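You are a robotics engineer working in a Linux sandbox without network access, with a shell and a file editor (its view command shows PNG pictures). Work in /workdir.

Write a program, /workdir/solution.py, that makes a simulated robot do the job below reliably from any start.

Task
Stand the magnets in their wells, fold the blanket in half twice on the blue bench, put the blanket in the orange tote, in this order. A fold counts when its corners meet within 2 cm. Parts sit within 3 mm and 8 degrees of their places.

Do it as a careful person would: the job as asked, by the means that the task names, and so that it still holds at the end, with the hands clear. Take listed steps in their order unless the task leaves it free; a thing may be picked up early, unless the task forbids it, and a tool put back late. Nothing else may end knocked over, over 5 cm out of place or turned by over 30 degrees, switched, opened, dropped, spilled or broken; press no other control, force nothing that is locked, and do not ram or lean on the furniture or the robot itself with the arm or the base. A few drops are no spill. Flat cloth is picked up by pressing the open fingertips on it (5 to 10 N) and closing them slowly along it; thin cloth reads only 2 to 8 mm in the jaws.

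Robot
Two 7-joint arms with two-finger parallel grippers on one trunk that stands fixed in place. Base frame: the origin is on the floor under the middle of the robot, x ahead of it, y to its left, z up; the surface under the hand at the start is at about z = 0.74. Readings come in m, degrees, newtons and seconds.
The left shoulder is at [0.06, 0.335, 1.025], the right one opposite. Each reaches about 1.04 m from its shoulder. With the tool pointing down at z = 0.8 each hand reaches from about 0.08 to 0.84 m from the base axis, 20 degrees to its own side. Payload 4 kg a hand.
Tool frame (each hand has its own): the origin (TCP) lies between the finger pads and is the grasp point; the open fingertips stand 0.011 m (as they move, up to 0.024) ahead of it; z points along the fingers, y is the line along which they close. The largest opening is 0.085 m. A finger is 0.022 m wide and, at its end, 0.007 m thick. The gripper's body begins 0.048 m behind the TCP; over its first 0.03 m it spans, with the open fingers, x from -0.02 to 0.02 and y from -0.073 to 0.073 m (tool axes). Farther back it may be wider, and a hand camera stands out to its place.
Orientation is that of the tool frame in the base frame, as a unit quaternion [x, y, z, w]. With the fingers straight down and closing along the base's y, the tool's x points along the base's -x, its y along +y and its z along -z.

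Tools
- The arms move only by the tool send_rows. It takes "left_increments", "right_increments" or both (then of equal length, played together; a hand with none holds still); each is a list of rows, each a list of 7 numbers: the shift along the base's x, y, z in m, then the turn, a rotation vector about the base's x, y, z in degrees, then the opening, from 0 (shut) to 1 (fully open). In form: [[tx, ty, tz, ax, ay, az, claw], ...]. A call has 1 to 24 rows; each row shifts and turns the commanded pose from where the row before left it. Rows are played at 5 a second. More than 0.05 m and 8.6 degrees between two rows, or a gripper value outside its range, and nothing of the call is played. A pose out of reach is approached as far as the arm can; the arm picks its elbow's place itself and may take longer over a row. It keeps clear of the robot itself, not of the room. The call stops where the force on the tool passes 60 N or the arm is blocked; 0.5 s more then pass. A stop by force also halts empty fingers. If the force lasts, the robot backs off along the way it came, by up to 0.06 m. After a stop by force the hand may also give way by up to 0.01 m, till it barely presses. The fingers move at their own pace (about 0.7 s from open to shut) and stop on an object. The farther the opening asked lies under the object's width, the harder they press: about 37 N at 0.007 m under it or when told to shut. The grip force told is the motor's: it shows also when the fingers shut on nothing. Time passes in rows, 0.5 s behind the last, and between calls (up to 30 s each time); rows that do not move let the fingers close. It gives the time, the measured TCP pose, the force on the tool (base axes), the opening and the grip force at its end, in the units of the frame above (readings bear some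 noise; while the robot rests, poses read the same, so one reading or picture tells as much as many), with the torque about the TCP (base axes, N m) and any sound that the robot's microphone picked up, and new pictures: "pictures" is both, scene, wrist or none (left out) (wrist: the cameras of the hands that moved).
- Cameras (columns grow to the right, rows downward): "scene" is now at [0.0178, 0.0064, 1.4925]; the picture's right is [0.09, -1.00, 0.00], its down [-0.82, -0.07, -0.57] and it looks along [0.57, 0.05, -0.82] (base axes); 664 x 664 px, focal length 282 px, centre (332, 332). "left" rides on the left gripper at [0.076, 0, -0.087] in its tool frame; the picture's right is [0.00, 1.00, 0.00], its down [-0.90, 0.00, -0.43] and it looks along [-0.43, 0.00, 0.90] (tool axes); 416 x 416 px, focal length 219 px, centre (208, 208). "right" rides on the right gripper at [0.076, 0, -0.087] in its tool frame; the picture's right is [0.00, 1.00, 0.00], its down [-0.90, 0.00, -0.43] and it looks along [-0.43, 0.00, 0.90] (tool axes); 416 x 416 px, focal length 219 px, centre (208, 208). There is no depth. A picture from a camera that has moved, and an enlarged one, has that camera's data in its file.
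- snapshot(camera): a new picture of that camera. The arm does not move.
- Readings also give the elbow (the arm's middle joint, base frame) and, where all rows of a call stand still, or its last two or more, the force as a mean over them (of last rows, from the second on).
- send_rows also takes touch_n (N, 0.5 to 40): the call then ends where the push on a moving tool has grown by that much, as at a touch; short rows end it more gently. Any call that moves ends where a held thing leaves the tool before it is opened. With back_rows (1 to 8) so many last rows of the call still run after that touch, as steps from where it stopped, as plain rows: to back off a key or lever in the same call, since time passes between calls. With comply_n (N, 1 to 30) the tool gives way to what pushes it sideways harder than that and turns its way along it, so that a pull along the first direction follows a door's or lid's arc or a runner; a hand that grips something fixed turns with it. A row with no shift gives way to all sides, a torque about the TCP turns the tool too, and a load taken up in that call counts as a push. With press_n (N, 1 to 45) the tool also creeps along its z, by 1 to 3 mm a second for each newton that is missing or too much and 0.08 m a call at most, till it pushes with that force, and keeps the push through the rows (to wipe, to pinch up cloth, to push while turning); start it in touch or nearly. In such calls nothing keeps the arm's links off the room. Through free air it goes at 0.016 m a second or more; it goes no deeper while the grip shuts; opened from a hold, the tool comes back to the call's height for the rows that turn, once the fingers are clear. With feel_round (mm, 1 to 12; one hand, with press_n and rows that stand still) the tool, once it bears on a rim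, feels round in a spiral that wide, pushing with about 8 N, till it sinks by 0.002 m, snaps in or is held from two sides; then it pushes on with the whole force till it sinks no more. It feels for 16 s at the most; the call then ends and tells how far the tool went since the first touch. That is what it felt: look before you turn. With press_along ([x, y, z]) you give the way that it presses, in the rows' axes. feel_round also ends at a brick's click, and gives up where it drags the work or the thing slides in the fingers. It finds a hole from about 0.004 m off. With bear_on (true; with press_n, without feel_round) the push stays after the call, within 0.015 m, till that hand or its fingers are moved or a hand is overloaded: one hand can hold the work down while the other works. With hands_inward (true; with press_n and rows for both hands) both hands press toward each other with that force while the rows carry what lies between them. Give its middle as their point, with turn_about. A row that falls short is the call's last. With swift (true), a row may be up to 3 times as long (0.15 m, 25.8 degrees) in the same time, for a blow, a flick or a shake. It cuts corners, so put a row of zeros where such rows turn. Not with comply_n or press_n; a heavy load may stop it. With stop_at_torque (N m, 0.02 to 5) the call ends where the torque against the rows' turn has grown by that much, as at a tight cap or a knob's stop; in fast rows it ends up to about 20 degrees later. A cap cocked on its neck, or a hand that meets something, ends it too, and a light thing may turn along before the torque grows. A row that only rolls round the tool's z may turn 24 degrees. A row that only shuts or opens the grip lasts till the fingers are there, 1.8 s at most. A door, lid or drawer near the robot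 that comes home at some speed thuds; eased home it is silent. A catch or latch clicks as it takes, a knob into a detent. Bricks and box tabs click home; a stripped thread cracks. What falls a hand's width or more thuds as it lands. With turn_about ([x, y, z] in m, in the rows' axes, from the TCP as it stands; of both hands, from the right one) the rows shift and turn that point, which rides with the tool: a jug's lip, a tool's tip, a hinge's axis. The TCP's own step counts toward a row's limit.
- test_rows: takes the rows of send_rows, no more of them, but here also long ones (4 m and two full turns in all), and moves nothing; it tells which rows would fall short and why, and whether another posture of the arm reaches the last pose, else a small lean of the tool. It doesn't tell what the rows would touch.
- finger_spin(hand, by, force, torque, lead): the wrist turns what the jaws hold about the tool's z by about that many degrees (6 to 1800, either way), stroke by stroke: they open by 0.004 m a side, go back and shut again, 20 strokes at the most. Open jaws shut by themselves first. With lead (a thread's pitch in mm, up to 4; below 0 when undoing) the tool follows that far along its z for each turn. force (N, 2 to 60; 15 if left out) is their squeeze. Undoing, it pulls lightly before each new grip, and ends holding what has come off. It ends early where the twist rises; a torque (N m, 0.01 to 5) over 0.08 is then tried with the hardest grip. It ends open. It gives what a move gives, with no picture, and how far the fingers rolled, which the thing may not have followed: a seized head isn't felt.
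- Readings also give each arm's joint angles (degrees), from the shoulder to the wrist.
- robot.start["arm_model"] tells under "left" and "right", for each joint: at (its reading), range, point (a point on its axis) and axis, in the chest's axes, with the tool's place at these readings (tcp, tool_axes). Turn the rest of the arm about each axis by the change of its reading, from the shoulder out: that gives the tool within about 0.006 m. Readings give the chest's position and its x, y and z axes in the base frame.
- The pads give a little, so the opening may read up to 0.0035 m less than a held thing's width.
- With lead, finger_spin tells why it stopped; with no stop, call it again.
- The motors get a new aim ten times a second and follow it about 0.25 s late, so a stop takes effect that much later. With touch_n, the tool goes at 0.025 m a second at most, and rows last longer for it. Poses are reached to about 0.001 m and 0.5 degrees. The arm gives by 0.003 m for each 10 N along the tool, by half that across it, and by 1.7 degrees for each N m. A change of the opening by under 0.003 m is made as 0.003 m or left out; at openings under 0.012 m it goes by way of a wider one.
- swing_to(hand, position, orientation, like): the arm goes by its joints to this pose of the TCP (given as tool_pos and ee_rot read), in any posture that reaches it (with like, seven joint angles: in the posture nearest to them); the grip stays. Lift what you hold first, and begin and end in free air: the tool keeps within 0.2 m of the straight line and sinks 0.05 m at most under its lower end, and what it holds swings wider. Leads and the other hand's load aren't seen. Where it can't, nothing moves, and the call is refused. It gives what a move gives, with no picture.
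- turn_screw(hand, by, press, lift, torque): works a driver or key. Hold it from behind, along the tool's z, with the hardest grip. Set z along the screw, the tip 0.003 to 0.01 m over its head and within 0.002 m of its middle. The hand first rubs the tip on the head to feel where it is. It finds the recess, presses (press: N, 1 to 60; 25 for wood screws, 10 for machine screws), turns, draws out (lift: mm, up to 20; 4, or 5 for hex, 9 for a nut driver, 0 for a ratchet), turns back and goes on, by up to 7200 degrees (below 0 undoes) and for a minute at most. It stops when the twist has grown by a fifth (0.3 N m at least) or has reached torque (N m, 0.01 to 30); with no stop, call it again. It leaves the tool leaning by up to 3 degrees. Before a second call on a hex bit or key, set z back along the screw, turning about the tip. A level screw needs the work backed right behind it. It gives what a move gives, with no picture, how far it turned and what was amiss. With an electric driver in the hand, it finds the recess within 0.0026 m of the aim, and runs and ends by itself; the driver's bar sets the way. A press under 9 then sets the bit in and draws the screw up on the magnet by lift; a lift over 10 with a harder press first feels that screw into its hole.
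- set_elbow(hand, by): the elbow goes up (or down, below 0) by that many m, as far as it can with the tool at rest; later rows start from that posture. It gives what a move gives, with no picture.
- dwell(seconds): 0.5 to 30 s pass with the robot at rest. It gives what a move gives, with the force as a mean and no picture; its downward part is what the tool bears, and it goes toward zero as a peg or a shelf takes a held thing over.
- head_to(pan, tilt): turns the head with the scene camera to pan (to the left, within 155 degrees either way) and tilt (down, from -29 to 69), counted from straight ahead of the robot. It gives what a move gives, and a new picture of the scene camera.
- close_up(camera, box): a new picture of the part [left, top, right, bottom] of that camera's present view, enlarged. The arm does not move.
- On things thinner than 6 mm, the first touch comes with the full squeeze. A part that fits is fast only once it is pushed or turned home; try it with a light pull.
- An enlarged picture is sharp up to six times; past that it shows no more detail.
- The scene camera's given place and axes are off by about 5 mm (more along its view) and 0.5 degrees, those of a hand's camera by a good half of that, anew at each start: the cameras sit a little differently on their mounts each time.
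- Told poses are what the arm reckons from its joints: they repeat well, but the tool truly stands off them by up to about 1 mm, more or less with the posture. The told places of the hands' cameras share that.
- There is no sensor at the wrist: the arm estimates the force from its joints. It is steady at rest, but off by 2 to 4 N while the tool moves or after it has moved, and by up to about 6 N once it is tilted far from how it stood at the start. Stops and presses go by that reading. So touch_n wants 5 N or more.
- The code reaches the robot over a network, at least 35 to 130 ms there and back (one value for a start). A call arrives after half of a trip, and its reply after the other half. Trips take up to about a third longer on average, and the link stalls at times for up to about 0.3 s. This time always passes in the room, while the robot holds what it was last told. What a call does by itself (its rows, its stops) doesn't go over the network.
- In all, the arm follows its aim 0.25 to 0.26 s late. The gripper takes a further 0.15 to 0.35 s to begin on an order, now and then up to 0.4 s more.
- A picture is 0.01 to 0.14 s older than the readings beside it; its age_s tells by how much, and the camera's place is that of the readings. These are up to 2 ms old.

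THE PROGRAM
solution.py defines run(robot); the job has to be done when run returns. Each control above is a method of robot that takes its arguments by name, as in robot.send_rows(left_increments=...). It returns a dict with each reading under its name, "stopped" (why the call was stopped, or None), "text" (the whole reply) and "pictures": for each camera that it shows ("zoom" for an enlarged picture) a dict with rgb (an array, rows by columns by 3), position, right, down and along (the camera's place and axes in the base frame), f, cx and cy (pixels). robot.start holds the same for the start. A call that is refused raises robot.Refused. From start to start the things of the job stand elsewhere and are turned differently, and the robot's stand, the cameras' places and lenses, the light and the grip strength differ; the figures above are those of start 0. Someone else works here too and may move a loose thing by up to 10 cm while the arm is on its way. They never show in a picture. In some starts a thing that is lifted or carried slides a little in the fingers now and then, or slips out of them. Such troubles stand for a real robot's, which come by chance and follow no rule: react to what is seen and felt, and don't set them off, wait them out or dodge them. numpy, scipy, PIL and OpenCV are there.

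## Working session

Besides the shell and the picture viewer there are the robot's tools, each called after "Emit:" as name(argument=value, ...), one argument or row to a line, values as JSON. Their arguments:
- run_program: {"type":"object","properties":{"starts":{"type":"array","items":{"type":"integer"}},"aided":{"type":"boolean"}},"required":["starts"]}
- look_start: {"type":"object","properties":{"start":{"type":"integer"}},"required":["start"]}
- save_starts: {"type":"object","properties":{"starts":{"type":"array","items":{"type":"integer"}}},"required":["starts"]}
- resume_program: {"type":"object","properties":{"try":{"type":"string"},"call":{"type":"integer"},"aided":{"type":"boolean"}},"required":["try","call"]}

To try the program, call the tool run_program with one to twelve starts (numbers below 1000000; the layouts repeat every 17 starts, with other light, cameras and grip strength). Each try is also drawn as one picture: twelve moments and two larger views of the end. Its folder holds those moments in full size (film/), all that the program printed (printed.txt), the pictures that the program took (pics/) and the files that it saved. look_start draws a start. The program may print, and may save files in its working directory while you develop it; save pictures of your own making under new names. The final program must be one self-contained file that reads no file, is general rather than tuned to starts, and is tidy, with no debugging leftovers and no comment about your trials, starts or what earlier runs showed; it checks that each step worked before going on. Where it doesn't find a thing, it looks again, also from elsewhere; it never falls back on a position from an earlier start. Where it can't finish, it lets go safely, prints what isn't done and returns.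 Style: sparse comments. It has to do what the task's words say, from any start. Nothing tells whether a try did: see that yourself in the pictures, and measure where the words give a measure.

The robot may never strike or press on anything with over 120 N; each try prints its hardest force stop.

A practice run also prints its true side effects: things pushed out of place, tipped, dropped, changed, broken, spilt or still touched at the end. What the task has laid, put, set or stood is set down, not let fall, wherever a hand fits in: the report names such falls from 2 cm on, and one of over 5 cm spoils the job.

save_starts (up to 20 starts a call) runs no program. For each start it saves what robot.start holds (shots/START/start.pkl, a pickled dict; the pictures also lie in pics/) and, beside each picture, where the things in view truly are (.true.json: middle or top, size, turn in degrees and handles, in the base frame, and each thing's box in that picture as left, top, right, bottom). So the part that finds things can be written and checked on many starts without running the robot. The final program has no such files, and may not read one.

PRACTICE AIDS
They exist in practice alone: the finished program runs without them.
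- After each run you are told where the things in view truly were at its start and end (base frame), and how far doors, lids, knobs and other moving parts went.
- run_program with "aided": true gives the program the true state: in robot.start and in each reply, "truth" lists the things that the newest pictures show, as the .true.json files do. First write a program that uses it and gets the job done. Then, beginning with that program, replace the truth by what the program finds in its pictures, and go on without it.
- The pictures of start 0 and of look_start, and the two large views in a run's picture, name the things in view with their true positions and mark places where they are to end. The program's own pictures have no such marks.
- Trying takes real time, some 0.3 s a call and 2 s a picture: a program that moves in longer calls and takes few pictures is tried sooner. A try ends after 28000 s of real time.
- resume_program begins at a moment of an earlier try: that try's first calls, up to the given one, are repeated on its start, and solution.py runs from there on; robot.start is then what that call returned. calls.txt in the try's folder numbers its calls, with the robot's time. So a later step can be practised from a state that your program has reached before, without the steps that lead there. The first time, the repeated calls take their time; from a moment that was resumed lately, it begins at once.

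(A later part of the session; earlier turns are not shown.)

```bash
cd /workdir && sed -n 1,450p dev/cloth.py
```

```text
# ---------------------------------------------------------------- the blanket: shapes

SHORT, LONG = 0.355, 0.475
SIZES = ((LONG, SHORT), (SHORT, LONG))
DIAGONAL, PACKET = math.hypot(SHORT, LONG), SHORT / 2 - 0.0035
JAWS, INSET, BEND = 0.058, 0.026, 0.003
TWO_PLIES = 0.0014
HEM, LET_GO = 0.03, 0.035
RIDGE, TAB = 0.02, 0.044  # cloth in the fingers when a ridge is gathered, and when a crease is rolled up


def shortfall(opening):
    """How far the open fingertips stand behind the shut ones."""
    return 0.0134 * (opening / STROKE) ** 2.7


def trail(f, sign, length, taken, clear=0.025, last=0.015, drag=0.0):
    """Stations that draw a hanging piece out flat round a frame's origin; `taken` of its length is in the fingers."""
    hang = length - taken
    path = ((-0.07 - drag, hang + clear), (0.07 - drag, max(hang - 0.055 - drag / 5, 0.04)), (hang - 0.011, last + 0.026), (hang - 0.005, last))
    return [f.shifted(sign * (a - length / 2), up) for a, up in path]


def haul(edge, hang, last=0.015):
    """Stations that lower a hanging piece before the bench's edge and draw it up over that."""
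    return [edge.shifted(a, up) for a, up in ((-0.04, hang + 0.04), (-0.04, 0.04), (0.02, 0.03), (hang + 0.03, last))]


def haul_flaps(edge):
    """The same for the two free corners that hang from the diagonal."""
    return [edge.shifted(a, up) for a, up in ((0.15, 0.33), (-0.06, 0.32), (-0.06, 0.11), (0.05, 0.1), (0.29, 0.09))]


def trail_tail(f, back=0.0):
    """Points on the way of a hand that trails the hanging blanket; its lowest end comes to lie farther back by `back`."""
    return [f(-0.12, 0, 0.62), f(0.13 - back / 2, 0, 0.43 - back / 2), f(0.38 - back / 2, 0, 0.27 - back / 2)]


def crease(corners, trust=(1, 1)):
    """The line that best mirrors each side's two corners onto each other, and the width across."""
    left, right = corners.mean(1)
    f = line(left, right)

    def misfit(x):
        g = Frame(f(x[0]), f.az + x[1])
        return [t * e for t, (a, b) in zip(trust, corners) for e in ((a + b - 2 * g.origin) @ g.ahead, (a - b) @ g.left)]

    shift, turn = optimize.least_squares(misfit, [0, 0], x_scale=[0.001, 0.2], gtol=1e-14).x
    return Frame(f(shift), f.az + turn), norm(left - right)


def crossing(f, g):
    """Where the crosswise axes of two frames meet."""
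    return f(0, g.local(f.origin)[0] / -(f.left @ g.ahead))


class Outline:
    """The blanket as one picture shows it, laid onto the bench top."""
    CELL = 0.0015

    def __init__(self, view, bench, centre, radius=0.45, z=TOP + 0.002):
        cells = grid(at(centre, z), radius, self.CELL)
        warm, green = view.sample((view.r - view.b) / (view.r + view.b), cells), view.sample(view.g / view.r, cells, 1)
        sure = ndimage.binary_opening(view.sample(view.yellow(), cells) > 0.5, iterations=2)
        cloth = (warm > 0.06) & (green > 0.73) & ndimage.binary_dilation(sure, iterations=5) & (bench.read(bench.space, cells) > -0.03)
        ring = next(iter(rings(ndimage.binary_opening(cloth, np.ones((3, 3))))), None)
        if ring is None or cv2.contourArea(ring) * self.CELL ** 2 < 0.001:
            raise Setback('the blanket is not in view')
        self.view = view
        inside = filled(ring, cloth)
        self.inside = at(cells[inside], TOP)
        shading = view.sample(ndimage.gaussian_gradient_magnitude(np.log(view.r + view.g), 0.8), cells)
        inner = ndimage.binary_erosion(inside, iterations=6)
        self.relief = (np.clip(shading / np.median(shading[inside]) - 2, 0, 4) * inner)[inside]
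        self.rim = at(cells[ring[:, 1], ring[:, 0]], TOP)
        backdrop = ndimage.binary_dilation((warm < -0.04) | (green < 0.67), np.ones((3, 3)), 4)
        self.clear = self.rim[backdrop[ring[:, 1], ring[:, 0]]]
        self.centre = self.inside.mean(0)

    def lobe(self, point, radius=0.04):
        """The share of a disc round a rim point that is cloth, and the way into the cloth."""
        near = self.inside[norm(self.inside - point) < radius]
        return len(near) * self.CELL ** 2 / (math.pi * radius ** 2), unit(near.mean(0) - point)

    def corner(self, toward):
        """The corner that stands out most that way, and the ways along its two edges if it lies flat and square."""
        index = (self.rim @ toward).argmax()
        tip = self.rim[index]
        ring = np.roll(self.rim, -index, 0)
        a, b = line(ring[30], ring[4]), line(ring[-30], ring[-4])
        if abs(a.left @ b.left) < 0.35 and self.view.shows(tip) and norm(crossing(a, b) - tip) < 0.008:
            return crossing(a, b), [a.left, b.left]
        return tip, []

    def roughness(self, a, b):
        """How uneven the cloth looks along a stretch of its rim."""
        ahead, left = line(a, b).local(self.inside)
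        return self.relief[(abs(ahead) < 0.06) & (abs(left) < norm(a - b) / 2)].mean()

    def edge(self, f, offsets, reach=0.04):
        """The straight edge near a frame's crosswise axis between two offsets, and how far the rim strays from it."""
        ahead, left = f.local(self.clear)
        near = (abs(ahead) < reach) & (left > min(offsets)) & (left < max(offsets))
        if near.sum() * self.CELL < 0.03:
            raise Setback('an edge of the blanket is not where it should be')
        fit = optimize.least_squares(lambda x: x[0] + x[1] * left[near] - ahead[near], [np.median(ahead[near]), 0],
                                     x_scale=[0.001, 0.01], loss='soft_l1', f_scale=0.001, gtol=1e-14)
        return Frame(f(fit.x[0]), f.az - math.degrees(fit.x[1])), np.percentile(abs(fit.fun), 90)

    def hems(self):
        """The straight stretches of rim that may be whole edges: a blemish, the ends, and the blanket's size from there."""
        ends = cv2.approxPolyDP(self.rim[:, :2].astype(np.float32), 0.012, True)[:, 0]
        ends = np.c_[ends, np.full(len(ends), TOP)]
        for (a, b), (length, width) in itertools.product(zip(ends, np.roll(ends, 1, 0)), SIZES):
            if line(a, b).local(self.centre)[0] < 0:
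                a, b = b, a
            f, lack = line(a, b), width - norm(a - b)
            if -0.025 < lack < 0.07 and length - 0.14 < f.local(self.rim)[0].max() < length + 0.06:
                try:
                    a, b = (self.edge(Frame(p, f.az), (0.01 * s, 0.08 * s), 0.015)[0].origin for p, s in ((a, -1), (b, 1)))
                except Setback:
                    continue
                rough = max(self.roughness(a, a - 0.08 * f.left), self.roughness(b, b + 0.08 * f.left))
                blunt = max(abs(self.lobe(p)[0] - 0.25) for p in (a, b))
                print('hem', width, round(lack, 3), round(rough, 2), round(blunt, 3), float(f.az), f.origin)
                if blunt < 0.13:
                    yield max(lack, 0) / 0.02 + rough / 0.3 + blunt / 0.05 + 3.5 * (width > length), (a, b), length, width

    def corners(self, az):
        """Where the four edges meet, by side (left, right) and end (ahead, behind), and how ragged the edges are."""
        centre, _, turn = cv2.minAreaRect(self.rim[:, :2].astype(np.float32))
        edges = []
        for quarter in (0, 180, 90, -90):
            f = Frame(np.r_[centre, TOP], az + wrap(4 * (turn - az)) / 4 + quarter)
            ahead, left = f.local(self.rim)
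            edges.append(self.edge(f.shifted(ahead.max()), 0.75 * np.array([left.min(), left.max()])))
        frames, strays = zip(*edges)
        return np.array([[crossing(side, end) for end in frames[:2]] for side in frames[2:]]), np.array(strays)


# ---------------------------------------------------------------- the blanket: where to work

def dangling(hand, p):
    return easiest(hand, p, tilt=45, tilts=(-20, 40 + 90 * min(p[..., 2].max() - TOP, 0.55)))


class Flap:
    """The half that the second fold turns over; its frame stands at the first crease's end and faces along the side edge.

    One hand holds that end by a rolled-up tab; the other scoops up the two loose corners.
    """

    def __init__(self, f, scooper, length=LONG / 2):
        self.f, self.length = f, length
        self.scooper, self.holder, self.sense = scooper, OTHER[scooper], -SIDE[scooper]

    def __call__(self, ahead, inward, up=0.0):
        return self.f(ahead, self.sense * inward, up)

    def grip(self):
        """The holder's pose for rolling up the tab, and its cost."""
        q, cost = easiest(self.holder, self(-0.016, 0.012), self.f.az + 90 * self.sense, 0, (-35, 10))
        return moved(q, 0.008 * np.sign(q[..., 4:5]) * at(axes(q)[0], 0)), cost + (q[..., 4] / 25) ** 2

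    def scoop(self, ahead, inward, up, tilt, roll, opening):
        """The scooper's pose with the tip of its lower finger at a place."""
        q = rolled(pose(self(ahead, inward, up), self.f.az, tilt, -50 * self.sense), roll * self.sense)
        _, y, z = axes(q)
        return moved(q, shortfall(opening) * z - self.sense * opening / 2 * y)

    def options(self, inward, ups, yaw, overhang, slack, lean=40, banks=45):
        """Both hands' choices with the side edge at some distance inward."""
        tilt = self.grip()[0][..., 4:5]
        q, cost = choices(self.holder, self(-TAB - slack, inward[0], ups[0]), self.f.az + self.sense * yaw, 0, (-40, 40), roll=45)
        return {self.holder: (q, cost + ((q[..., 4] - tilt) / 70) ** 2),
                self.scooper: choices(self.scooper, self(overhang - self.length, inward[1], ups[1]), self.f.az, 10,
                                      (0, lean), roll=banks)}

    def carrying(self, drag, overhang=0.027):
        """The way that lifts the side edge, drags the whole piece outward, and turns the tab half over."""
        for inward, up in ((0.025 - drag / 6, 0.06), (0.05 - drag / 2, 0.1), (0.06 - drag, 0.12)):
            yield self.options((inward, inward + 0.3 * up), (up, up), 90, overhang, 0.01)
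        for inward, ups, yaw in ((0.155, (0.15, 0.09), 60), (0.185, (0.155, 0.09), 10), (0.215, (0.14, 0.08), -40)):
            yield self.options((inward - drag, inward - drag), ups, yaw, overhang, 0.03)

    def landing(self, overhang=0.027, depth=0.024):
        """The way on which the side edge comes down, a sheet's width inward."""
        yield self.options((SHORT - 0.11, SHORT - 0.11), (0.12, 0.07), -90, overhang, 0.03)
        yield self.options((SHORT - 0.03, SHORT - 0.025 - depth), (0.04, 0.032), -90, overhang, 0.025, 20, 15)
        for backs, ups in (((0.012, 0.007), (0.025, 0.02)), ((0.008, 0.006), (0.013, 0.012))):
            yield self.options((SHORT - backs[0], SHORT - backs[1] - depth), ups, -90, overhang - 0.001, 0.012, 10, 0)

    def shifted(self, drag):
        return Flap(Frame(self(0, -drag), self.f.az), self.scooper, self.length)


class Layout:
    """Chooses places and hand poses that both arms reach with ease."""

    def __init__(self, bench):
        self.bench = bench
        self.tails = {h: self.plan_tail(h) for h in HANDS}
        self.flaps = self.plan_flaps()
        self.picker, self.rough = self.plan_long_lay()
        self.scooper = HANDS[int((bench.tote.origin - bench.middle) @ bench.front.left < 0)]

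    def frames(self, footprint, turns, count=400):
        """Frames in which the points (ahead, left, margin) lie on free bench."""
        spots = self.bench.spots
        every = Frame(np.repeat(spots, len(turns), 0), np.tile(turns, len(spots)))
        lack = np.max([margin - self.bench.room(every(a, s)) for a, s, margin in footprint], 0)
        fitting = np.flatnonzero(lack <= max(np.sort(lack)[10], 0))
        near = norm(every.origin[fitting, :2]) < norm(every.origin[fitting, :2]).min() + 0.2
        return every[np.random.default_rng(0).permutation(fitting[near])[:count]]

    def plan_tail(self, holder):
        """Where one hand trails the lowest end over the bench for the other."""
        taker = OTHER[holder]
        turns = self.bench.front.az + SIDE[holder] * np.arange(30, 151, 15)
        f = self.frames([(-0.12, 0, 0.09), (0.1, 0, 0.11), (0.3, 0, 0.08)], turns)
        track = [dangling(holder, p) for p in trail_tail(f)]
        cost = sum(c + self.hazard({holder: q, taker: resting(taker, self.bench.middle)}) for q, c in track)
        for a in (0, 0.17):
            q, c = choices(taker, f(a), f.az, 10, (-20, 40))
            cost += (c + self.hazard({taker: q, holder: track[-1][0][:, None]})).min(-1)
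        return f[cost.argmin()]

    def plan_flaps(self):
        """Where at the bench's edge the blanket is drawn up when it hangs from its diagonal."""
        edge = self.bench.edge(0.23)
        cramped = sum(np.maximum(0.06 - self.bench.read(self.bench.clutter, edge(0.29, s * 0.27)), 0) for s in (-1, 1))
        return edge[(self.effort(self.abreast(haul_flaps(edge), DIAGONAL - 0.07)) + 60 * cramped).argmin()]

    def sheets(self, length, width):
        """Frames that face away from the robot, with room for the flat blanket."""
        turns = self.bench.front.az + np.arange(-120, 121, 7.5)
        turns = turns[abs(wrap(turns - heading(self.bench.middle) / 2)) < 70]
        return self.frames([(a * length / 2, s * width / 2, 0.02) for s in (1, 0, -1) for a in (1.1, 0.3, -0.3, -1)], turns, 250)

    def plan_long_lay(self):
        """The hand that takes a flap, and where to lay the blanket so that the short edge on its side is within reach."""
        f = self.sheets(SHORT, LONG)
        laying = self.effort(self.abreast(trail(f, -1, SHORT, 0.04, last=LET_GO), LONG - 0.06, 60))
        plans = []
        for h in HANDS:
            side = Frame(f(0, SIDE[h] * (LONG / 2 - HEM)), f.az)
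            cost = laying + 2 * np.minimum(*(self.astride(side.turned(turn), SHORT)[1] for turn in (90, -90)))
            plans.append((cost.min(), h, f[cost.argmin()]))
        print('rough', [(round(float(c), 1), h, float(f.az)) for c, h, f in plans])
        return min(plans, key=lambda plan: plan[0])[1:]

    def lays(self, length, width, taken):
        """The ways to draw the blanket out by an edge: forth or back, the stations, where it comes to lie, and a cost."""
        front, f = self.bench.edge(width / 2 + 0.02), self.sheets(length, width)
        ways = [(sign, trail(f, sign, length, taken, last=LET_GO), f, 2) for sign in (1, -1)]
        ways.append((1, haul(front, length - taken, LET_GO), front.shifted(0.03 + length / 2), 0))
        for sign, stations, f, bias in ways:
            folding = np.min([self.astride(f.turned(turn), SHORT)[1] for turn in ((0,) if length > width else (90, -90))], 0)
            yield sign, stations, f, bias + 2 * folding + self.bench.crowding(f.box(length, width))

    def plan_short_lay(self, span):
        """The stations and the place for the blanket when it hangs from a short edge."""
        plans = []
        for _, stations, f, cost in self.lays(LONG, SHORT, 0.04):
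            cost = cost + self.effort(self.abreast(stations, span, 60))
            best = cost.argmin()
            plans.append((cost[best], [g[best] for g in stations], f[best]))
        print('short', [round(float(plan[0]), 1) for plan in plans])
        return min(plans, key=lambda plan: plan[0])[1:]

    def plan_spread(self, ends, length, width):
        """For drawing the blanket out by a hem: the cost, the grips, the stations, and where it comes to lie."""
        hem, span = line(*ends).shifted(HEM), norm(ends[0] - ends[1])
        plans = []
        for sign, stations, f, cost in self.lays(length, width, HEM + RIDGE):
            start = hem.turned(90 + 90 * sign)
            grips, pinching = self.astride(start, span)
            cost = cost + 2 * pinching + self.effort(self.track(start, grips, stations))
            best = cost.argmin()
            plans.append((cost[best], grips, [g[best] for g in stations], f[best].box(length + 0.06, width + 0.06)))
        print('spreading', [round(float(plan[0]), 1) for plan in plans])
        return min(plans, key=lambda plan: plan[0])

    def hazard(self, poses):
        """A cost for hands that come near each other or the things on the bench."""
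        low = sum(np.maximum(0.01 - self.bench.headroom(balls(h, poses[h])[..., 1:8, :], RADII[1:8]), 0) for h in HANDS)
        gap = clearance(poses)
        return (np.maximum(0.06 - gap, 0) / 0.04) ** 2 + (np.maximum(0.015 - gap, 0) / 0.004) ** 2 + (low / 0.01) ** 2

    def pair(self, options):
        """The best of both hands' choices taken together, and its cost."""
        (a, left), (b, right) = (options[h] for h in HANDS)
        cost = left[..., :, None] + right[..., None, :] + self.hazard({'left': a[..., :, None, :], 'right': b[..., None, :, :]})
        cost = cost.reshape(left.shape[:-1] + (-1,))
        i, j = np.divmod(cost.argmin(-1), right.shape[-1])
        return {'left': pick(a, i), 'right': pick(b, j)}, cost.min(-1)

    def effort(self, track):
        """A quick estimate of a track's cost."""
        return sum(sum(c.min(-1) for _, c in options.values())
                   + np.minimum(self.hazard({h: pick(q, c.argmin(-1)) for h, (q, c) in options.items()}), 1)
                   for options in track)

    def astride(self, f, width):
        """The best poses for pinching the two ends of a crease, and their cost."""
        turns, leans = np.repeat([-90, 90], 7), np.tile(np.arange(-20, 41, 10), 2)
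        q = {h: pose(f(0, SIDE[h] * (width / 2 - INSET))[..., None, :], f.az[..., None] + turns, leans) for h in HANDS}
        return self.pair({h: (q[h], strain(h, q[h]) + ((leans - 5) / 60) ** 2) for h in HANDS})

    def abreast(self, stations, width, turn=30):
        """Both hands' choices at each station, side by side and turned toward each other."""
        for g in stations:
            up = g.origin[..., 2].max() - TOP
            yield {h: choices(h, g(0, SIDE[h] * width / 2), g.az - SIDE[h] * turn, 100 * up - 15, (-40, 55 + 90 * up), 45)
                   for h in HANDS}

    def track(self, start, grips, stations):
        """Both hands' choices on the way that lifts a pinched line and takes it through the stations."""
        width = norm(grips['left'][:3] - grips['right'][:3])
        first = stations[0]
        lift = [Frame(at(start.origin + s * (first.origin - start.origin), TOP + r * (first.origin[..., 2] - TOP + 0.02)),
                      start.az + s * wrap(first.az - start.az)) for s, r in ((0.05, 0.5), (0.2, 1), (0.6, 1))]
        for g in lift + stations:
            up = g.origin[..., 2].max() - TOP
            options = {h: choices(h, g(0, SIDE[h] * width / 2), q[3] + g.az - start.az, q[4], (-20, 40 + 100 * up),
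                                  roll=45 if up < 0.035 else 60) for h, q in grips.items()}
            yield {h: (q, cost + ((q[..., 4] - grips[h][4]) / 50) ** 2) for h, (q, cost) in options.items()}

    def plan_drag(self, flap):
        """How far to drag the piece toward the tote before the flap is turned over, and the cost."""
        drags = np.arange(0, 0.31, 0.03)
        costs = [drag + sum(c.min(-1) for options in (*list(flap.carrying(drag))[2::3], *flap.shifted(drag).landing())
                            for _, c in options.values())
                 + (np.maximum(0.06 - self.bench.room(flap(-LONG / 4, SHORT / 2 - drag)), 0) / 0.015) ** 2 for drag in drags]
        return drags[np.argmin(costs, 0)], np.min(costs, 0)

    def plan_storing(self, crease, bed, hands):
        """The grips on the packet's crease and the way over the tote's rim, as poses of the hands; and the cost.

        Both frames face the way that the packet is drawn. The first of two hands takes the crease's left end.
        """
        sides = dict(zip(hands, (len(hands) - 1) * (LONG / 4 - INSET) * np.array([1, -1])))
        high = 0.065 if len(hands) > 1 else 0.08

        def best(options):
            return self.pair({h: options.get(h) or (resting(h, self.bench.middle)[None], np.zeros(1)) for h in HANDS})

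        grips, cost = best({h: [np.concatenate(c) for c in choices(
            h, np.tile(crease(-0.016, side), (2, 1)), crease.az + np.array([90, -90]), 5, (-20, 35))] for h, side in sides.items()})
        track = []
        for f, ahead, up in ((crease, -0.044, 0.04), (crease, -0.035, high), (bed, -0.14, high), (bed, -0.05, high),
                             (bed, 0.03, high - 0.015), (bed, 0.052, 0.03), (bed, 0.056, 0.015)):
            poses, more = best({h: choices(h, f(ahead, side, up), grips[h][3] + f.az - crease.az, grips[h][4], (-20, 40), roll=30)
                                for h, side in sides.items()})
            track.append(poses)
            cost += more / 2
        print('storing', hands, cost, [grips[h][3:] for h in hands], [track[-1][h][3:] for h in hands])
        return cost + 4 * (2 - len(hands)), {h: grips[h] for h in hands}, {h: [poses[h] for poses in track] for h in hands}

    def plan_half(self, start):
        """The stations that draw the first fold up over the bench's edge, and where the piece comes to lie."""
        edge, plans = self.bench.edge(SHORT / 2 + 0.02), []
        for margin in np.arange(0.03, 0.2, 0.03):
            stations, f = haul(edge, LONG / 2 - RIDGE + margin - 0.03), edge.shifted(margin + LONG / 4)
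            flap = Flap(Frame(f(LONG / 4, SIDE[self.scooper] * SHORT / 2), f.az), self.scooper)
            parts = (self.effort(self.track(start, self.astride(start, SHORT)[0], stations)), norm(edge.origin - start.origin), 3 * margin,
                     self.bench.crowding(f.box(LONG / 2, SHORT)), 2 * flap.grip()[1], self.plan_drag(flap)[1],
                     (np.maximum(0.15 - self.bench.tote.outside(flap(-0.17, 0)), 0) / 0.01) ** 2,
                     sum(2 * strain(self.scooper, flap.scoop(a, 0, 0.015, 10, 10, 0.04)) for a in (-0.1, -0.22)))
            cost = sum(parts)
            best = cost.argmin()
            plans.append((cost[best], [g[best] for g in stations], f[best], [round(float(np.broadcast_to(p, cost.shape)[best]), 1) for p in parts]))
        print('half', min(plans, key=lambda plan: plan[0])[3])
        return min(plans, key=lambda plan: plan[0])[1:3]


# ---------------------------------------------------------------- the blanket: handling

class Blanket:
    def __init__(self, arms, bench, bed):
        self.arms, self.bench, self.layout = arms, bench, Layout(bench)
        self.bed = bed
        self.drawn = np.zeros(3)
        self.expect(bench.heap)

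    def place(self):
        """The middle of the tote's large compartment."""
        return self.bench.tote.shifted(self.bed)

    def expect(self, centre, size=0.4):
        """Notes where to look for the blanket next."""
        self.whereabouts = Frame(at(centre, TOP), self.bench.front.az).box(size, size)

    def check_hold(self, *hands):
        if not all(self.arms.holds(h) for h in hands or HANDS):
            raise Setback('the blanket slipped out')

    def gather(self, poses, wide, narrow=0.012, above=0.04, drift=np.zeros(3), force=8):
        """Presses the open fingertips on the cloth and draws them together along it; the hands go by drift meanwhile."""
        arms = self.arms
        for h in poses:
            arms.claw[h] = wide / STROKE
        arms.glide({h: [moved(q, (up + 0.00018 * abs(q[4])) * UP) for up in (above, 0.006 - shortfall(wide))]
                    for h, q in poses.items()})
        count = round((wide - narrow) / 0.006)
        widths = np.linspace(wide, narrow, count + 1)
        shifts = drift / count - 0.6 * np.diff(shortfall(widths))[:, None] * UP
        press = dict(press_n=force, press_along=[0, 0, -1])
        for _ in range(3):
            arms.play({h: [[0] * 6 + [wide / STROKE]] * 4 for h in poses}, **press)
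            if all(arms.now[h + '_ft_force'][2] > 5 for h in poses):
                break
        arms.play({h: np.c_[shifts, np.zeros((count, 3)), widths[1:] / STROKE] for h in poses}, **press)
        for h in poses:
            arms.claw[h] = narrow / STROKE
        print('pinch', [(arms.gap(h), arms.now[h + '_ft_force'][2]) for h in poses])

    def lift(self, *hands):
        """Shuts the fingers and lifts what they pinch off the bench; tells whether it came along."""
        rows = [[0, 0, 0.012, 0, 0, 0, 0]] * 2 + [[0] * 7]
        if self.arms.claw[hands[0]]:
            rows = [[0, 0, 0.002, 0, 0, 0, 0]] + [[0] * 7] * 6 + rows
        self.arms.claw.update(dict.fromkeys(hands, 0))
        self.drawn = np.zeros(3)
        self.arms.play({h: rows for h in hands})
        print('lifted', [(self.arms.gap(h), self.arms.now[h + '_grasp_force']) for h in hands])
        return all(self.arms.gap(h) > TWO_PLIES for h in hands)

    def pinch(self, hand, q, opening):
        self.gather({hand: q}, opening)
        return self.lift(hand)

    def beside(self, hand, q, cost):
        """The best of a hand's choices, with the other hand where it is."""
        cost = cost + self.layout.hazard({hand: q, OTHER[hand]: self.arms.pose(OTHER[hand])})
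        return q.reshape(-1, 6)[cost.argmin()]

    def carry(self, station, width, turn=30):
        """Lifts both hands a little and brings them side by side."""
        goals = self.layout.pair(next(self.layout.abreast([station], width, turn)))[0]
        self.arms.glide({h: [in_reach(h, moved(self.arms.pose(h), 0.08 * UP)), goals[h]] for h in HANDS})
        self.check_hold()

    def follow(self, track):
        """Lets the hanging piece come to rest, and lays it down through the last three stations."""
        track = [self.layout.pair(options)[0] for options in track]
        for part, step, rest in ((track[:-3], 0.04, 3), (track[-3:], 0.028, 0)):
            self.arms.glide({h: [p[h] for p in part] for h in HANDS}, step=step, rest=rest)
```

```bash
cd /workdir && sed -n 450,879p dev/cloth.py; cat dev/main.py
```

```text
            self.arms.glide({h: [p[h] for p in part] for h in HANDS}, step=step, rest=rest)
            print('follow', [self.arms.gap(h) for h in HANDS])
            self.check_hold()

    def sweep_off(self, hands, ahead, opening=0.026, rise=0.0):
        """Opens the fingers and brushes the gathered cloth down ahead of them."""
        arms = self.arms
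        arms.grip(hands, opening)
        steps = ((0.006 + rise) * UP + ahead / 3, (0.008 + rise) * UP + ahead, 0.08 * UP + ahead)
        arms.glide({h: [in_reach(h, moved(arms.pose(h), d)) for d in steps] for h in hands}, step=0.02, close=True)

    def span(self):
        return norm(self.arms.tip('left') - self.arms.tip('right'))

    def stretch(self, most):
        """Draws the hands apart until the cloth is taut; gives the span."""
        arms = self.arms
        along = unit(arms.tip('left') - arms.tip('right'))
        for _ in range(3):
            more = max(most - self.span(), 0.004) / 2 * along
            reply = arms.glide({h: [moved(arms.pose(h), SIDE[h] * more)] for h in HANDS}, step=0.01, ease=False, touch_n=7)
            if not reply['stopped'] or np.subtract(reply['right_ft_force'], reply['left_ft_force']) @ along > 4:
                break
        print('stretch', self.span())
        self.check_hold()
        return self.span()

    def let_go(self):
        self.arms.grip(HANDS, max(JAWS, *map(self.arms.gap, HANDS)))
        self.arms.rise(*HANDS, z=TOP + 0.1)

    def put_down(self):
        """Sets whatever is held aloft down on the free bench, and opens the hands."""
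        arms, f = self.arms, self.layout.flaps.shifted(0.25)
        holders = [h for h in HANDS if arms.holds(h)]
        if any(arms.tip(h)[2] > TOP + 0.1 for h in holders):
            self.expect(f.origin, 0.5)
            with contextlib.suppress(Setback):
                if len(holders) == 2:
                    for up in (0.4, 0.06):
                        self.carry(f.shifted(0, up), min(self.span(), 0.3))
                else:
                    hand, = holders
                    arms.withdraw(OTHER[hand])
                    arms.go(hand, *(dangling(hand, at(p, TOP + up))[0]
                                    for p, up in ((arms.tip(hand), 0.55), (f.origin, 0.55), (f.origin, 0.06))))
        self.let_go()

    # From the heap to the flat sheet

    def take_any(self, outline, extra):
        """Pinches the heap at its most pointed end."""
        rim = outline.rim[::8]
        lobes = [outline.lobe(p) for p in rim]
        spots = rim + (0.03 + 1.5 * extra) * np.array([inward for _, inward in lobes])
        hand = nearer(outline.centre)
        q, cost = easiest(hand, spots, swing=30)
        cost += 3 * np.array([share for share, _ in lobes]) - 2 * norm(rim - outline.centre)
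        cost += (self.bench.read(self.bench.space, q) < 0.04) + 3 * (abs(self.bench.tote.outside(q)) < 0.05)
        self.arms.reach({hand: in_reach(hand, moved(q[cost.argmin()], 0.12 * UP))})
        if not self.pinch(hand, q[cost.argmin()], JAWS + extra):
            raise Setback('could not pick up the blanket')
        return hand

    def peek(self, hand, f, length, width):
        """The outline in a part of the bench, as the free hand sees it."""
        self.arms.claw[hand] = 1.0
        self.arms.rise(hand, z=TOP + 0.1)
        view = self.arms.view_from(hand, self.beside(hand, *sightings(hand, f.box(length, width))))
        return Outline(view, self.bench, f.origin, 0.3)

    def end_grip(self, hand, point, az, swing):
        """A pose with the low edges of the fingertips astride a point, facing along a line either way."""
        q = self.beside(hand, *choices(hand, np.tile(point, (2, 1)), az + np.array([0, 180]), 10, (-20, 40), swing))
        return moved(q, 0.011 * np.sign(q[4]) * at(axes(q)[0], 0))

    def take_tail(self, holder):
        """Lets the blanket hang, trails its lowest end over the bench, and pinches that with the other hand."""
        arms, taker, f = self.arms, OTHER[holder], self.layout.tails[holder]
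        back, extra, trailed = 0, 0, False
        for _ in range(4):
            if not trailed:
                arms.withdraw(taker)
                top, *rest = (dangling(holder, p)[0] for p in trail_tail(f, back))
                arms.go(holder, in_reach(holder, dangling(holder, at(arms.tip(holder), top[2]))[0]), top, rest=3)
                self.expect(f(0.1), 0.5)
                self.check_hold(holder)
                arms.go(holder, *rest, step=0.035)
            self.check_hold(holder)
            outline = self.peek(taker, f.shifted(0.08), 0.36, 0.22)
            tip, edges = outline.corner(-f.ahead)
            inward = unit(sum(edges)) if edges else outline.lobe(tip)[1]
            q = self.end_grip(taker, tip + (0.031 + extra) * inward, heading(inward), 30)
            print('tail', f.local(tip), heading(inward) - f.az, bool(edges), strain(taker, q), q[3:])
            trailed = strain(taker, q) < 2
            if not trailed:
                back = np.clip(back + f.local(tip)[0] - 0.08, 0, 0.24)
            elif self.pinch(taker, q, 0.044 + extra):
                return
            else:
                extra += 0.008
        raise Setback('could not pinch the trailing end')

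    def holds_diagonal(self):
        self.carry(self.layout.flaps.shifted(0.22, 0.22), min(self.span(), 0.42))
        return self.stretch(DIAGONAL) > DIAGONAL - 0.105

    def take_flap(self):
        """Lays the two free corners on the bench and changes one hand over to one; tells whether that worked."""
        arms, f, picker = self.arms, self.layout.flaps, self.layout.picker
        self.follow(self.layout.abreast(haul_flaps(f), self.span() - 0.02))
        self.expect(f(0.2), 0.5)
        arms.grip([picker], STROKE)
        kept = at(arms.tip(OTHER[picker]), TOP)
        for extra in (0, 0.004, 0.008):
            outline = self.peek(picker, Frame(f(0.12, SIDE[picker] * 0.04), f.az), 0.26, 0.36)
            corners = [outline.corner(way(f.az + 180 - SIDE[picker] * turn)) for turn in (30, 15, 45, 0, -25)]
            print('flap', [(np.round(f.local(tip), 3), bool(edges), round(apart(tip, kept), 3)) for tip, edges in corners])
            corners = [(tip, edges) for tip, edges in corners if edges and f.local(tip)[0] < 0.2]
            if not corners:
                break
            tip, edges = max(corners, key=lambda corner: apart(corner[0], kept))
            across, along = sorted(edges, key=lambda edge: edge @ (kept - tip))
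            q = self.end_grip(picker, tip + (HEM + extra) * across + (INSET + extra) * along, heading(along), 15)
            if strain(picker, q) < 3 and self.pinch(picker, q, 0.044 + extra):
                return True
        return False

    def holds_edge(self):
        self.carry(self.layout.rough.shifted(0, 0.4), min(self.span(), SHORT - 0.11), 60)
        return SHORT - 0.115 < self.stretch(LONG) < LONG - 0.01

    def lay_down(self, stations, whereabouts):
        """Lets go of the edge that was drawn through some stations."""
        self.drawn = unit(at(stations[-1].origin - stations[0].origin, 0))
        self.whereabouts = whereabouts
        self.let_go()

    def lay_by_edge(self):
        span, f = self.span() - 0.012, self.layout.rough
        if span > SHORT - 0.03:
            middle = Frame(f(0, SIDE[self.layout.picker] * (LONG - 0.1 - span) / 2), f.az)
            stations, size = trail(middle, -1, SHORT, 0.04, last=LET_GO), (SHORT, LONG)
        else:
            (stations, f), size = self.layout.plan_short_lay(span), (LONG, SHORT)
        self.follow(self.layout.abreast(stations, span, 60))
        self.lay_down(stations, f.box(*np.add(size, 0.06)))

    def lay_roughly(self, holder):
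        """Goes hand over hand by the lowest end to two opposite corners, then to an edge, and lays the blanket down."""
        for _ in range(10):
            try:
                self.take_tail(holder)
                holder = OTHER[holder]
                if self.holds_diagonal():
                    holder = self.layout.picker
                    if self.take_flap() and self.holds_edge():
                        return self.lay_by_edge()
            except Setback as setback:
                print('SETBACK', setback, self.arms.now['time'])
                if not any(map(self.arms.holds, HANDS)):
                    raise
            holder = holder if self.arms.holds(holder) else OTHER[holder]
        raise Setback('could not get hold of an edge')

    def spread(self, grips, stations, whereabouts):
        """Takes the blanket by an edge and draws it out flat."""
        self.arms.reach({h: moved(q, 0.07 * UP) for h, q in grips.items()})
        self.gather(grips, 0.044)
        self.take_along(stations)
        self.lay_down(stations, whereabouts)

    def find(self):
        """The outline of the whole blanket."""
        for size in (0.5, 0.6, 0.6):
            try:
                outline = self.inspect(self.whereabouts)
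            except Setback:
                self.expect(survey_bench(self.arms, self.bench.tote).heap, size)
                continue
            centre, sides, turn = cv2.minAreaRect(outline.rim[:, :2].astype(np.float32))
            hidden = (~outline.view.unscreened(outline.rim)).mean()
            print('found', hidden, sides)
            self.whereabouts = Frame(np.r_[centre, TOP], turn).box(*(np.array(sides) + 0.06 + 0.3 * hidden))
            if hidden < 0.1 + 2 * (size - 0.5):
                return outline
        raise Setback('got no clear view of the blanket')

    def flat_corners(self, outline):
        """The corners, those of the surer end first, if the blanket lies flat; else None.

        The end that trailed last is sure. The other may then be tucked in, for it drops open when it hangs.
        """
        _, sides, turn = cv2.minAreaRect(outline.rim[:, :2].astype(np.float32))
        f = Frame(np.tile(outline.centre, (2, 1)), turn + 90 * (sides[0] < sides[1]) + np.array([0, 180]))
        if abs(np.sort(sides) - (SHORT, LONG)).max() > 0.065:
            return None
        corners, strays = outline.corners(f.az[self.layout.astride(f, SHORT)[1].argmin()])
        trailed = abs(f.ahead[0] @ self.drawn) > 0.8
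        doubts = corners[0] @ self.drawn if trailed else [outline.roughness(*corners[:, end]) for end in (0, 1)]
        corners = corners[:, np.argsort(doubts)]
        lengths, widths = norm(corners[:, 0] - corners[:, 1]) - LONG, norm(corners[0] - corners[1]) - SHORT
        blunt = norm(outline.rim - corners[..., None, :]).min(-1) * outline.view.unscreened(corners)
        print('size', 1000 * lengths, 1000 * widths, 1000 * strays, 1000 * blunt.ravel(), [outline.roughness(*corners[:, end]) for end in (0, 1)], corners[..., :2].ravel())
        if (lengths.max() > 0.015 or lengths.min() < (-0.065 if trailed else -0.012) or (abs(widths) > (0.012, 0.025)).any()
                or blunt[:, 0].max() > 0.009 or strays[2:].max() > 0.005):
            return None
        corners[:, 1] = corners[:, 0] + LONG * unit(corners[:, 1] - corners[:, 0])
        return corners

    def spreads(self, outline):
        """Plans for drawing the blanket out again, best first; not by the edge that was held last, which may hide a tuck."""
        plans = [(blemish, self.layout.plan_spread(ends, *size)) for blemish, ends, *size in outline.hems()
                 if line(*ends).ahead @ self.drawn > -0.7]
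        return [plan[1:] for _, plan in sorted(plans, key=lambda p: p[0] + p[1][0] / 15) if plan[0] < 40]

    def unfold(self):
        """Works on the blanket, by how it looks, until it lies flat; gives its corners."""
        spreads = failures = 0
        for _ in range(16):
            try:
                outline = self.find()
                with contextlib.suppress(Setback):
                    corners = self.flat_corners(outline)
                    if corners is not None:
                        return corners
                plans = self.spreads(outline) if spreads < 4 else []
                if len(plans) > failures // 2:
                    spreads += 1
                    self.spread(*plans[failures // 2])
                    print('STAGE spread', self.arms.now['time'])
                else:
                    spreads = 0
                    self.lay_roughly(self.take_any(outline, 0.008 * (failures % 3)))
                    print('STAGE rough', self.arms.now['time'])
                failures = 0
            except Setback as setback:
                print('SETBACK', setback, self.arms.now['time'])
                failures += 1
                self.put_down()
        raise Setback('could not lay the blanket flat')

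    # Folding

    def inspect(self, points, z=TOP + 0.002):
        return Outline(self.arms.overlook(points), self.bench, points.mean(0), z=z)

    def measure(self, f, length, width, z=TOP + 0.002):
        """The corners of the piece, which must lie flat and be of the given size."""
        self.whereabouts = f.box(length + 0.08, width + 0.08)
        outline = self.inspect(self.whereabouts, z)
        corners, strays = outline.corners(f.az)
        self.outline = outline
        lengths, widths = norm(corners[:, 0] - corners[:, 1]) - length, norm(corners[0] - corners[1]) - width
        print('size', 1000 * lengths, 1000 * widths, 1000 * strays, corners[..., :2].ravel())
        if max(abs(lengths).max(), abs(widths).max()) > 0.03:
            raise Setback('the blanket does not lie as it should')
        return corners

    def hover(self, f, width, height):
        """Takes both hands over the ends of a line; gives the outlines that they see."""
        reply = self.arms.reach({h: moved(q, height * UP) for h, q in self.layout.astride(f, width)[0].items()}, 'wrist')
        return [Outline(self.arms.look(h, reply), self.bench, f.origin, 0.35) for h in HANDS]

    def refine(self, corners, ends):
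        """The corners again, each side's as the hand over that side sees the given ends."""
        f, width = crease(corners)
        corners = corners.copy()
        for side, outline in enumerate(self.hover(f, width, 0.6 * norm(corners[0, 0] - corners[0, 1]) - 0.08)):
            inward = np.array([0.02, 0.11]) * (2 * side - 1)
            try:
                shifts = [outline.edge(Frame(corners[side, end], f.az), inward, 0.015)[0].origin - corners[side, end] for end in ends]
            except Setback:
                continue
            print('refine', side, [round(1000 * s @ f.ahead, 1) for s in shifts])
            corners[side] += shifts
        return corners

    def take_along(self, stations):
        """Lifts the pinched line, so that the plies hang together, and lays them down through the stations."""
        grips = {h: self.arms.pose(h) for h in HANDS}
        if not self.lift(*HANDS):
            raise Setback('could not pinch the crease')
        self.follow(self.layout.track(line(*(at(grips[h][:3], TOP) for h in HANDS)), grips, stations))

    def fold_once(self, corners):
        """Folds the long way, by the crease; gives the place of the folded piece."""
        f, width = crease(self.refine(corners, [0]))
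        stations, half = self.layout.plan_half(f)
        self.gather(self.layout.astride(f, width)[0], 0.042)
        self.take_along(stations)
        self.sweep_off(HANDS, 0.03 * half.ahead)
        return half

    def take_half(self, flap):
        """Rolls up the crease's end with one hand, and slides the other along the raised side edge to the loose corners."""
        arms, holder, scooper = self.arms, flap.holder, flap.scooper
        grip = flap.grip()[0]
        low, raised, eased, out = (pose(flap(*p), *grip[3:]) for p in (
            (-0.06, 0.018, 0.06), (-0.095, 0.03, 0.1), (-0.065, 0.02, 0.075), (-0.052, 0.012, 0.035)))
        above, beside, entry, under = (flap.scoop(-0.105, *p, 12, 40, 0.06) for p in (
            (-0.08, 0.13), (-0.035, 0.036), (-0.025, 0.016), (0.036, 0.014)))
        arms.reach({holder: moved(grip, 0.07 * UP), scooper: above})
        self.gather({holder: grip}, 0.056, drift=-0.026 * flap.f.ahead)
        if not self.lift(holder):
            raise Setback('could not roll up the crease')
        arms.glide({holder: [low, raised], scooper: [above, above]}, step=0.02, openings={scooper: 0.06})
        arms.go(scooper, beside, entry, step=0.03, close=True)
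        if arms.go(scooper, under, step=0.012, close=True, touch_n=10)['stopped']:
            raise Setback('the finger did not get under the edge')
        along = dict(step=0.012, ease=False, close=True)
        arms.glide({holder: [eased], scooper: [flap.scoop(-0.15, 0.028, 0.016, 10, 25, 0.045)]}, openings={scooper: 0.045}, **along)
        end = (0.022 - flap.length, 0.022, 0.014, 5, 0)
        arms.glide({holder: [out], scooper: [flap.scoop(*end, 0.025)]}, openings={scooper: 0.025}, **along)
        arms.go(scooper, flap.scoop(*end, 0), step=0.005, ease=False, openings={scooper: 0}, close=True)
        view = arms.look(holder, arms.go(holder, moved(raised, -0.02 * flap.f.ahead), step=0.03, pictures='wrist', close=True))
        print('pinch', arms.gap(holder), arms.gap(scooper), arms.tip(scooper))
        if min(map(arms.gap, HANDS)) < TWO_PLIES:
            raise Setback('did not get both corners')
        return self.held_corner(view, scooper)

    def held_corner(self, view, hand):
        """How far the held corner stands out behind the fingers' middle, and how deep it lies between them."""
        x, _, z = axes(self.arms.pose(hand))
        behind, deep = np.mgrid[0.013:0.07:0.001, 0:0.05:0.001]
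        cloth = view.sample(view.yellow(), self.arms.tip(hand) - behind[..., None] * x - deep[..., None] * z) > 0.5
        print('cloth', cloth.sum(0), cloth.sum(1))
        if cloth.sum() < 20:
            return 0.01, 0.024
        return 0.0125 + 0.001 * cloth[:, 3:15].sum(0).max(), 0.001 * cloth.sum(1).max()

    def smooth_tab(self, flap):
        self.sweep_off([flap.holder], 0.06 * flap.f.ahead, 0.009, -0.007)

    def drop_half(self, flap):
        """Lays the side edge back where it was."""
        arms = self.arms
        arms.grip([flap.scooper], 0.04)
        arms.go(flap.scooper, *(moved(arms.pose(flap.scooper), flap(0, -0.06, up) - flap.f.origin) for up in (0.03, 0.14)), close=True)
        if arms.holds(flap.holder):
            arms.go(flap.holder, pose(flap(-TAB, 0.012, 0.014), *arms.pose(flap.holder)[3:]), step=0.02)
            self.smooth_tab(flap)
        arms.rise(flap.holder)

    def through(self, track, **options):
        track = [self.layout.pair(choice)[0] for choice in track]
        reply = self.arms.glide({h: [p[h] for p in track] for h in HANDS}, close=True, **options)
        print('follow', [self.arms.gap(h) for h in HANDS])
        self.check_hold()
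        return reply

    def turn_over(self, flap, overhang, depth):
        """Carries the side edge across and sets it on the other, as the hands' cameras show that; gives the packet's place."""
        arms, drag = self.arms, self.layout.plan_drag(flap)[0]
        self.whereabouts = Frame(flap(-LONG / 4, SHORT / 2 - drag / 2), flap.f.az).box(0.35, 0.45 + drag)
        reply = self.through(flap.carrying(drag, overhang), step=0.025, pictures='wrist')
        inward = flap.sense * flap.f.left
        far, near = (Outline(arms.look(h, reply), self.bench, flap(-0.1, SHORT - drag), 0.25).corner(inward + s * flap.f.ahead)[0]
                     for h, s in ((flap.holder, 1), (flap.scooper, -1)))
        print('found', far, near, norm(far - near) - flap.length, drag, overhang, depth)
        if abs(norm(far - near) - flap.length) > 0.02:
            raise Setback('lost sight of the lower corners')
        flap = Flap(Frame(far, heading(far - near)), flap.scooper, norm(far - near)).shifted(SHORT)
        self.through(flap.landing(overhang, depth), step=0.02)
        self.smooth_tab(flap)
        arms.go(flap.scooper, moved(arms.pose(flap.scooper), 0.028 * inward), step=0.005, openings={flap.scooper: 0.06}, close=True)
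        arms.rise(*HANDS, z=TOP + 0.12)
        return Frame(flap(-flap.length / 2, 0.75 * SHORT), flap.f.az)

    def fold_again(self, half):
        """Turns the half on the tote's side over onto the other; gives the packet's place."""
        for _ in range(3):
            corners = self.measure(half, LONG / 2, SHORT)
            for p in corners[:, 1]:
                self.arms.enlarge(self.outline.view, Frame(p + 0.04 * half.ahead, half.az).box(0.1, 0.05))
            far, near = corners[HANDS.index(self.layout.scooper)]
            flap = Flap(Frame(far, heading(far - near)), self.layout.scooper, norm(far - near))
            try:
                hold = self.take_half(flap)
            except Setback as setback:
                print('SETBACK', setback, self.arms.now['time'])
                self.drop_half(flap)
            else:
                return self.turn_over(flap, *hold)
        raise Setback('could not take up the side edge')

    def check_packet(self, f, z=TOP + 0.002):
        """The corners of the twice folded blanket, which must meet."""
        corners = self.measure(f, LONG / 2, PACKET, z)
        self.arms.enlarge(self.outline.view, Frame(corners[0, 1] + 0.03 * f.ahead - 0.015 * f.left, f.az).box(0.1, 0.07))
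        return corners

    def put_away(self, packet):
        """Rolls up the last crease, and draws the packet by it over the tote's rim."""
        arms, side = self.arms, self.layout.scooper
        self.bench.tote = survey_tote(arms, self.bench.tote)[0]
        far, near = self.check_packet(packet)[HANDS.index(side)]
        bed = Frame(self.place()(0.003, 0, FLOOR), self.place().az)
        crease, across = (f.turned(90 * SIDE[side]) for f in (Frame((far + near) / 2, heading(far - near)), bed))
        _, grips, ways = min((self.layout.plan_storing(crease, across, hands) for hands in (HANDS, HANDS[::-1], [side])),
                             key=lambda plan: plan[0])
        for q in grips.values():
            q[5] = -2 * axes(q)[1] @ crease.ahead
        arms.reach({h: moved(q, 0.07 * UP) for h, q in grips.items()})
        self.gather(grips, 0.06, 0.016, drift=-0.024 * crease.ahead)
        if not self.lift(*grips):
            raise Setback('could not pick up the folded blanket')
        arms.glide(ways, step=0.02, close=True)
        print('follow', [arms.gap(h) for h in HANDS])
        self.check_hold(*grips)
        self.sweep_off(list(grips), 0.032 * across.ahead, 0.012, -0.004)
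        self.check_packet(bed, TOP + FLOOR + 0.002)

    def fold_and_store(self):
        """Folds the blanket and lays it in the tote, starting over when a step fails."""
        for _ in range(5):
            corners = self.unfold()
            print('STAGE flat', self.arms.now['time'])
            try:
                half = self.fold_once(corners)
                print('STAGE half', self.arms.now['time'])
                packet = self.fold_again(half)
                print('STAGE quarter', self.arms.now['time'])
                self.put_away(packet)
                print('STAGE done', self.arms.now['time'])
                return
            except Setback as setback:
                print('SETBACK', setback, self.arms.now['time'])
                self.put_down()
        raise Setback('the folds did not come out right')


# ---------------------------------------------------------------- the job

def clear_off(arms):
    """Opens both hands and takes them away from the work."""
    for hand in HANDS:
        with contextlib.suppress(Setback):
            arms.rise(hand, z=TOP + 0.1)
    with contextlib.suppress(Setback):
        arms.reach({})


def run(robot):
    arms = Arms(robot)
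    undone = 'the magnets, the folds and the blanket in the tote'
    try:
        for hand in HANDS:
            arms.swing(hand, arms.rest_pose(hand))
        for hand in HANDS:
            arms.look(hand)
        magnets = Magnets(arms, sight_tote(arms))
        magnets.stand()
        print('STAGE magnets', arms.now['time'])
        undone = 'the folds and the blanket in the tote'
        Blanket(arms, survey_bench(arms, magnets.tote), magnets.bed()).fold_and_store()
        undone = 'the magnets'
        magnets.check()
    except Setback as setback:
        print(f'Not done: {undone}; {setback}.')
    clear_off(arms)
```

Emit:
resume_program(
  try="068_start53",
  call=62,
  aided=true,
)

```text
start 53: the program ran to its end; ended at 299 s after 46 calls; force stops 0; side effects: none; picture: runs/079_start53/film.png
truly, at the start (base frame, m): magnet middle [0.494, -0.23, 0.757], turned -92.0 degrees; magnet middle [0.55, -0.253, 0.757], turned 2.0 degrees; magnet middle [0.622, -0.236, 0.757], turned -80.0 degrees; magnet middle [0.886, -0.148, 0.757], turned -121.0 degrees; magnet middle [0.778, -0.253, 0.757], turned -119.0 degrees; blanket middle [0.64, 0.321, 0.765], its own corners [[0.501, 0.353, 0.741], [0.606, 0.287, 0.741], [0.72, 0.382, 0.741], [0.679, 0.27, 0.756]], 19% lying open; blue bench top [0.725, 0.434, 0.74], turned 90.0 degrees; orange tote top [0.648, -0.065, 0.744], turned -90.0 degrees; small wire spool middle [0.55, -0.428, 0.769], turned -90.0 degrees; tote middle [0.62, -0.065, 0.756], turned -90.0 degrees; spool washer middle [0.66, -0.385, 0.745], turned -90.0 degrees; brake disc middle [0.66, -0.46, 0.745], turned -90.0 degrees
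truly, at the end (base frame, m): magnet middle [0.494, -0.23, 0.757], turned -92.0 degrees; magnet middle [0.55, -0.253, 0.757], turned 2.0 degrees; magnet middle [0.622, -0.236, 0.757], turned -80.0 degrees; magnet middle [0.886, -0.148, 0.757], turned -121.0 degrees; magnet middle [0.778, -0.253, 0.757], turned -119.0 degrees; blanket middle [0.676, -0.11, 0.754], its own corners [[0.579, -0.016, 0.745], [0.554, -0.041, 0.745], [0.581, -0.004, 0.749], [0.575, -0.023, 0.746]], 24% lying open; blue bench top [0.725, 0.434, 0.74], turned 90.0 degrees; orange tote top [0.648, -0.065, 0.744], turned -90.0 degrees; fire grate middle [0.48, 0.7, 0.752], turned 0.0 degrees; small wire spool middle [0.55, -0.428, 0.769], turned -90.0 degrees; spool washer middle [0.66, -0.385, 0.745], turned -90.0 degrees; flue top middle [0.6, 0.697, 0.75], turned -90.0 degrees; brake disc middle [0.66, -0.46, 0.745], turned -90.0 degrees; tote middle [0.62, -0.065, 0.756], turned -90.0 degrees; firebrick liner middle [0.74, 0.674, 0.803], turned -90.0 degrees; firebrick liner middle [0.74, 0.726, 0.803], turned -90.0 degrees
```

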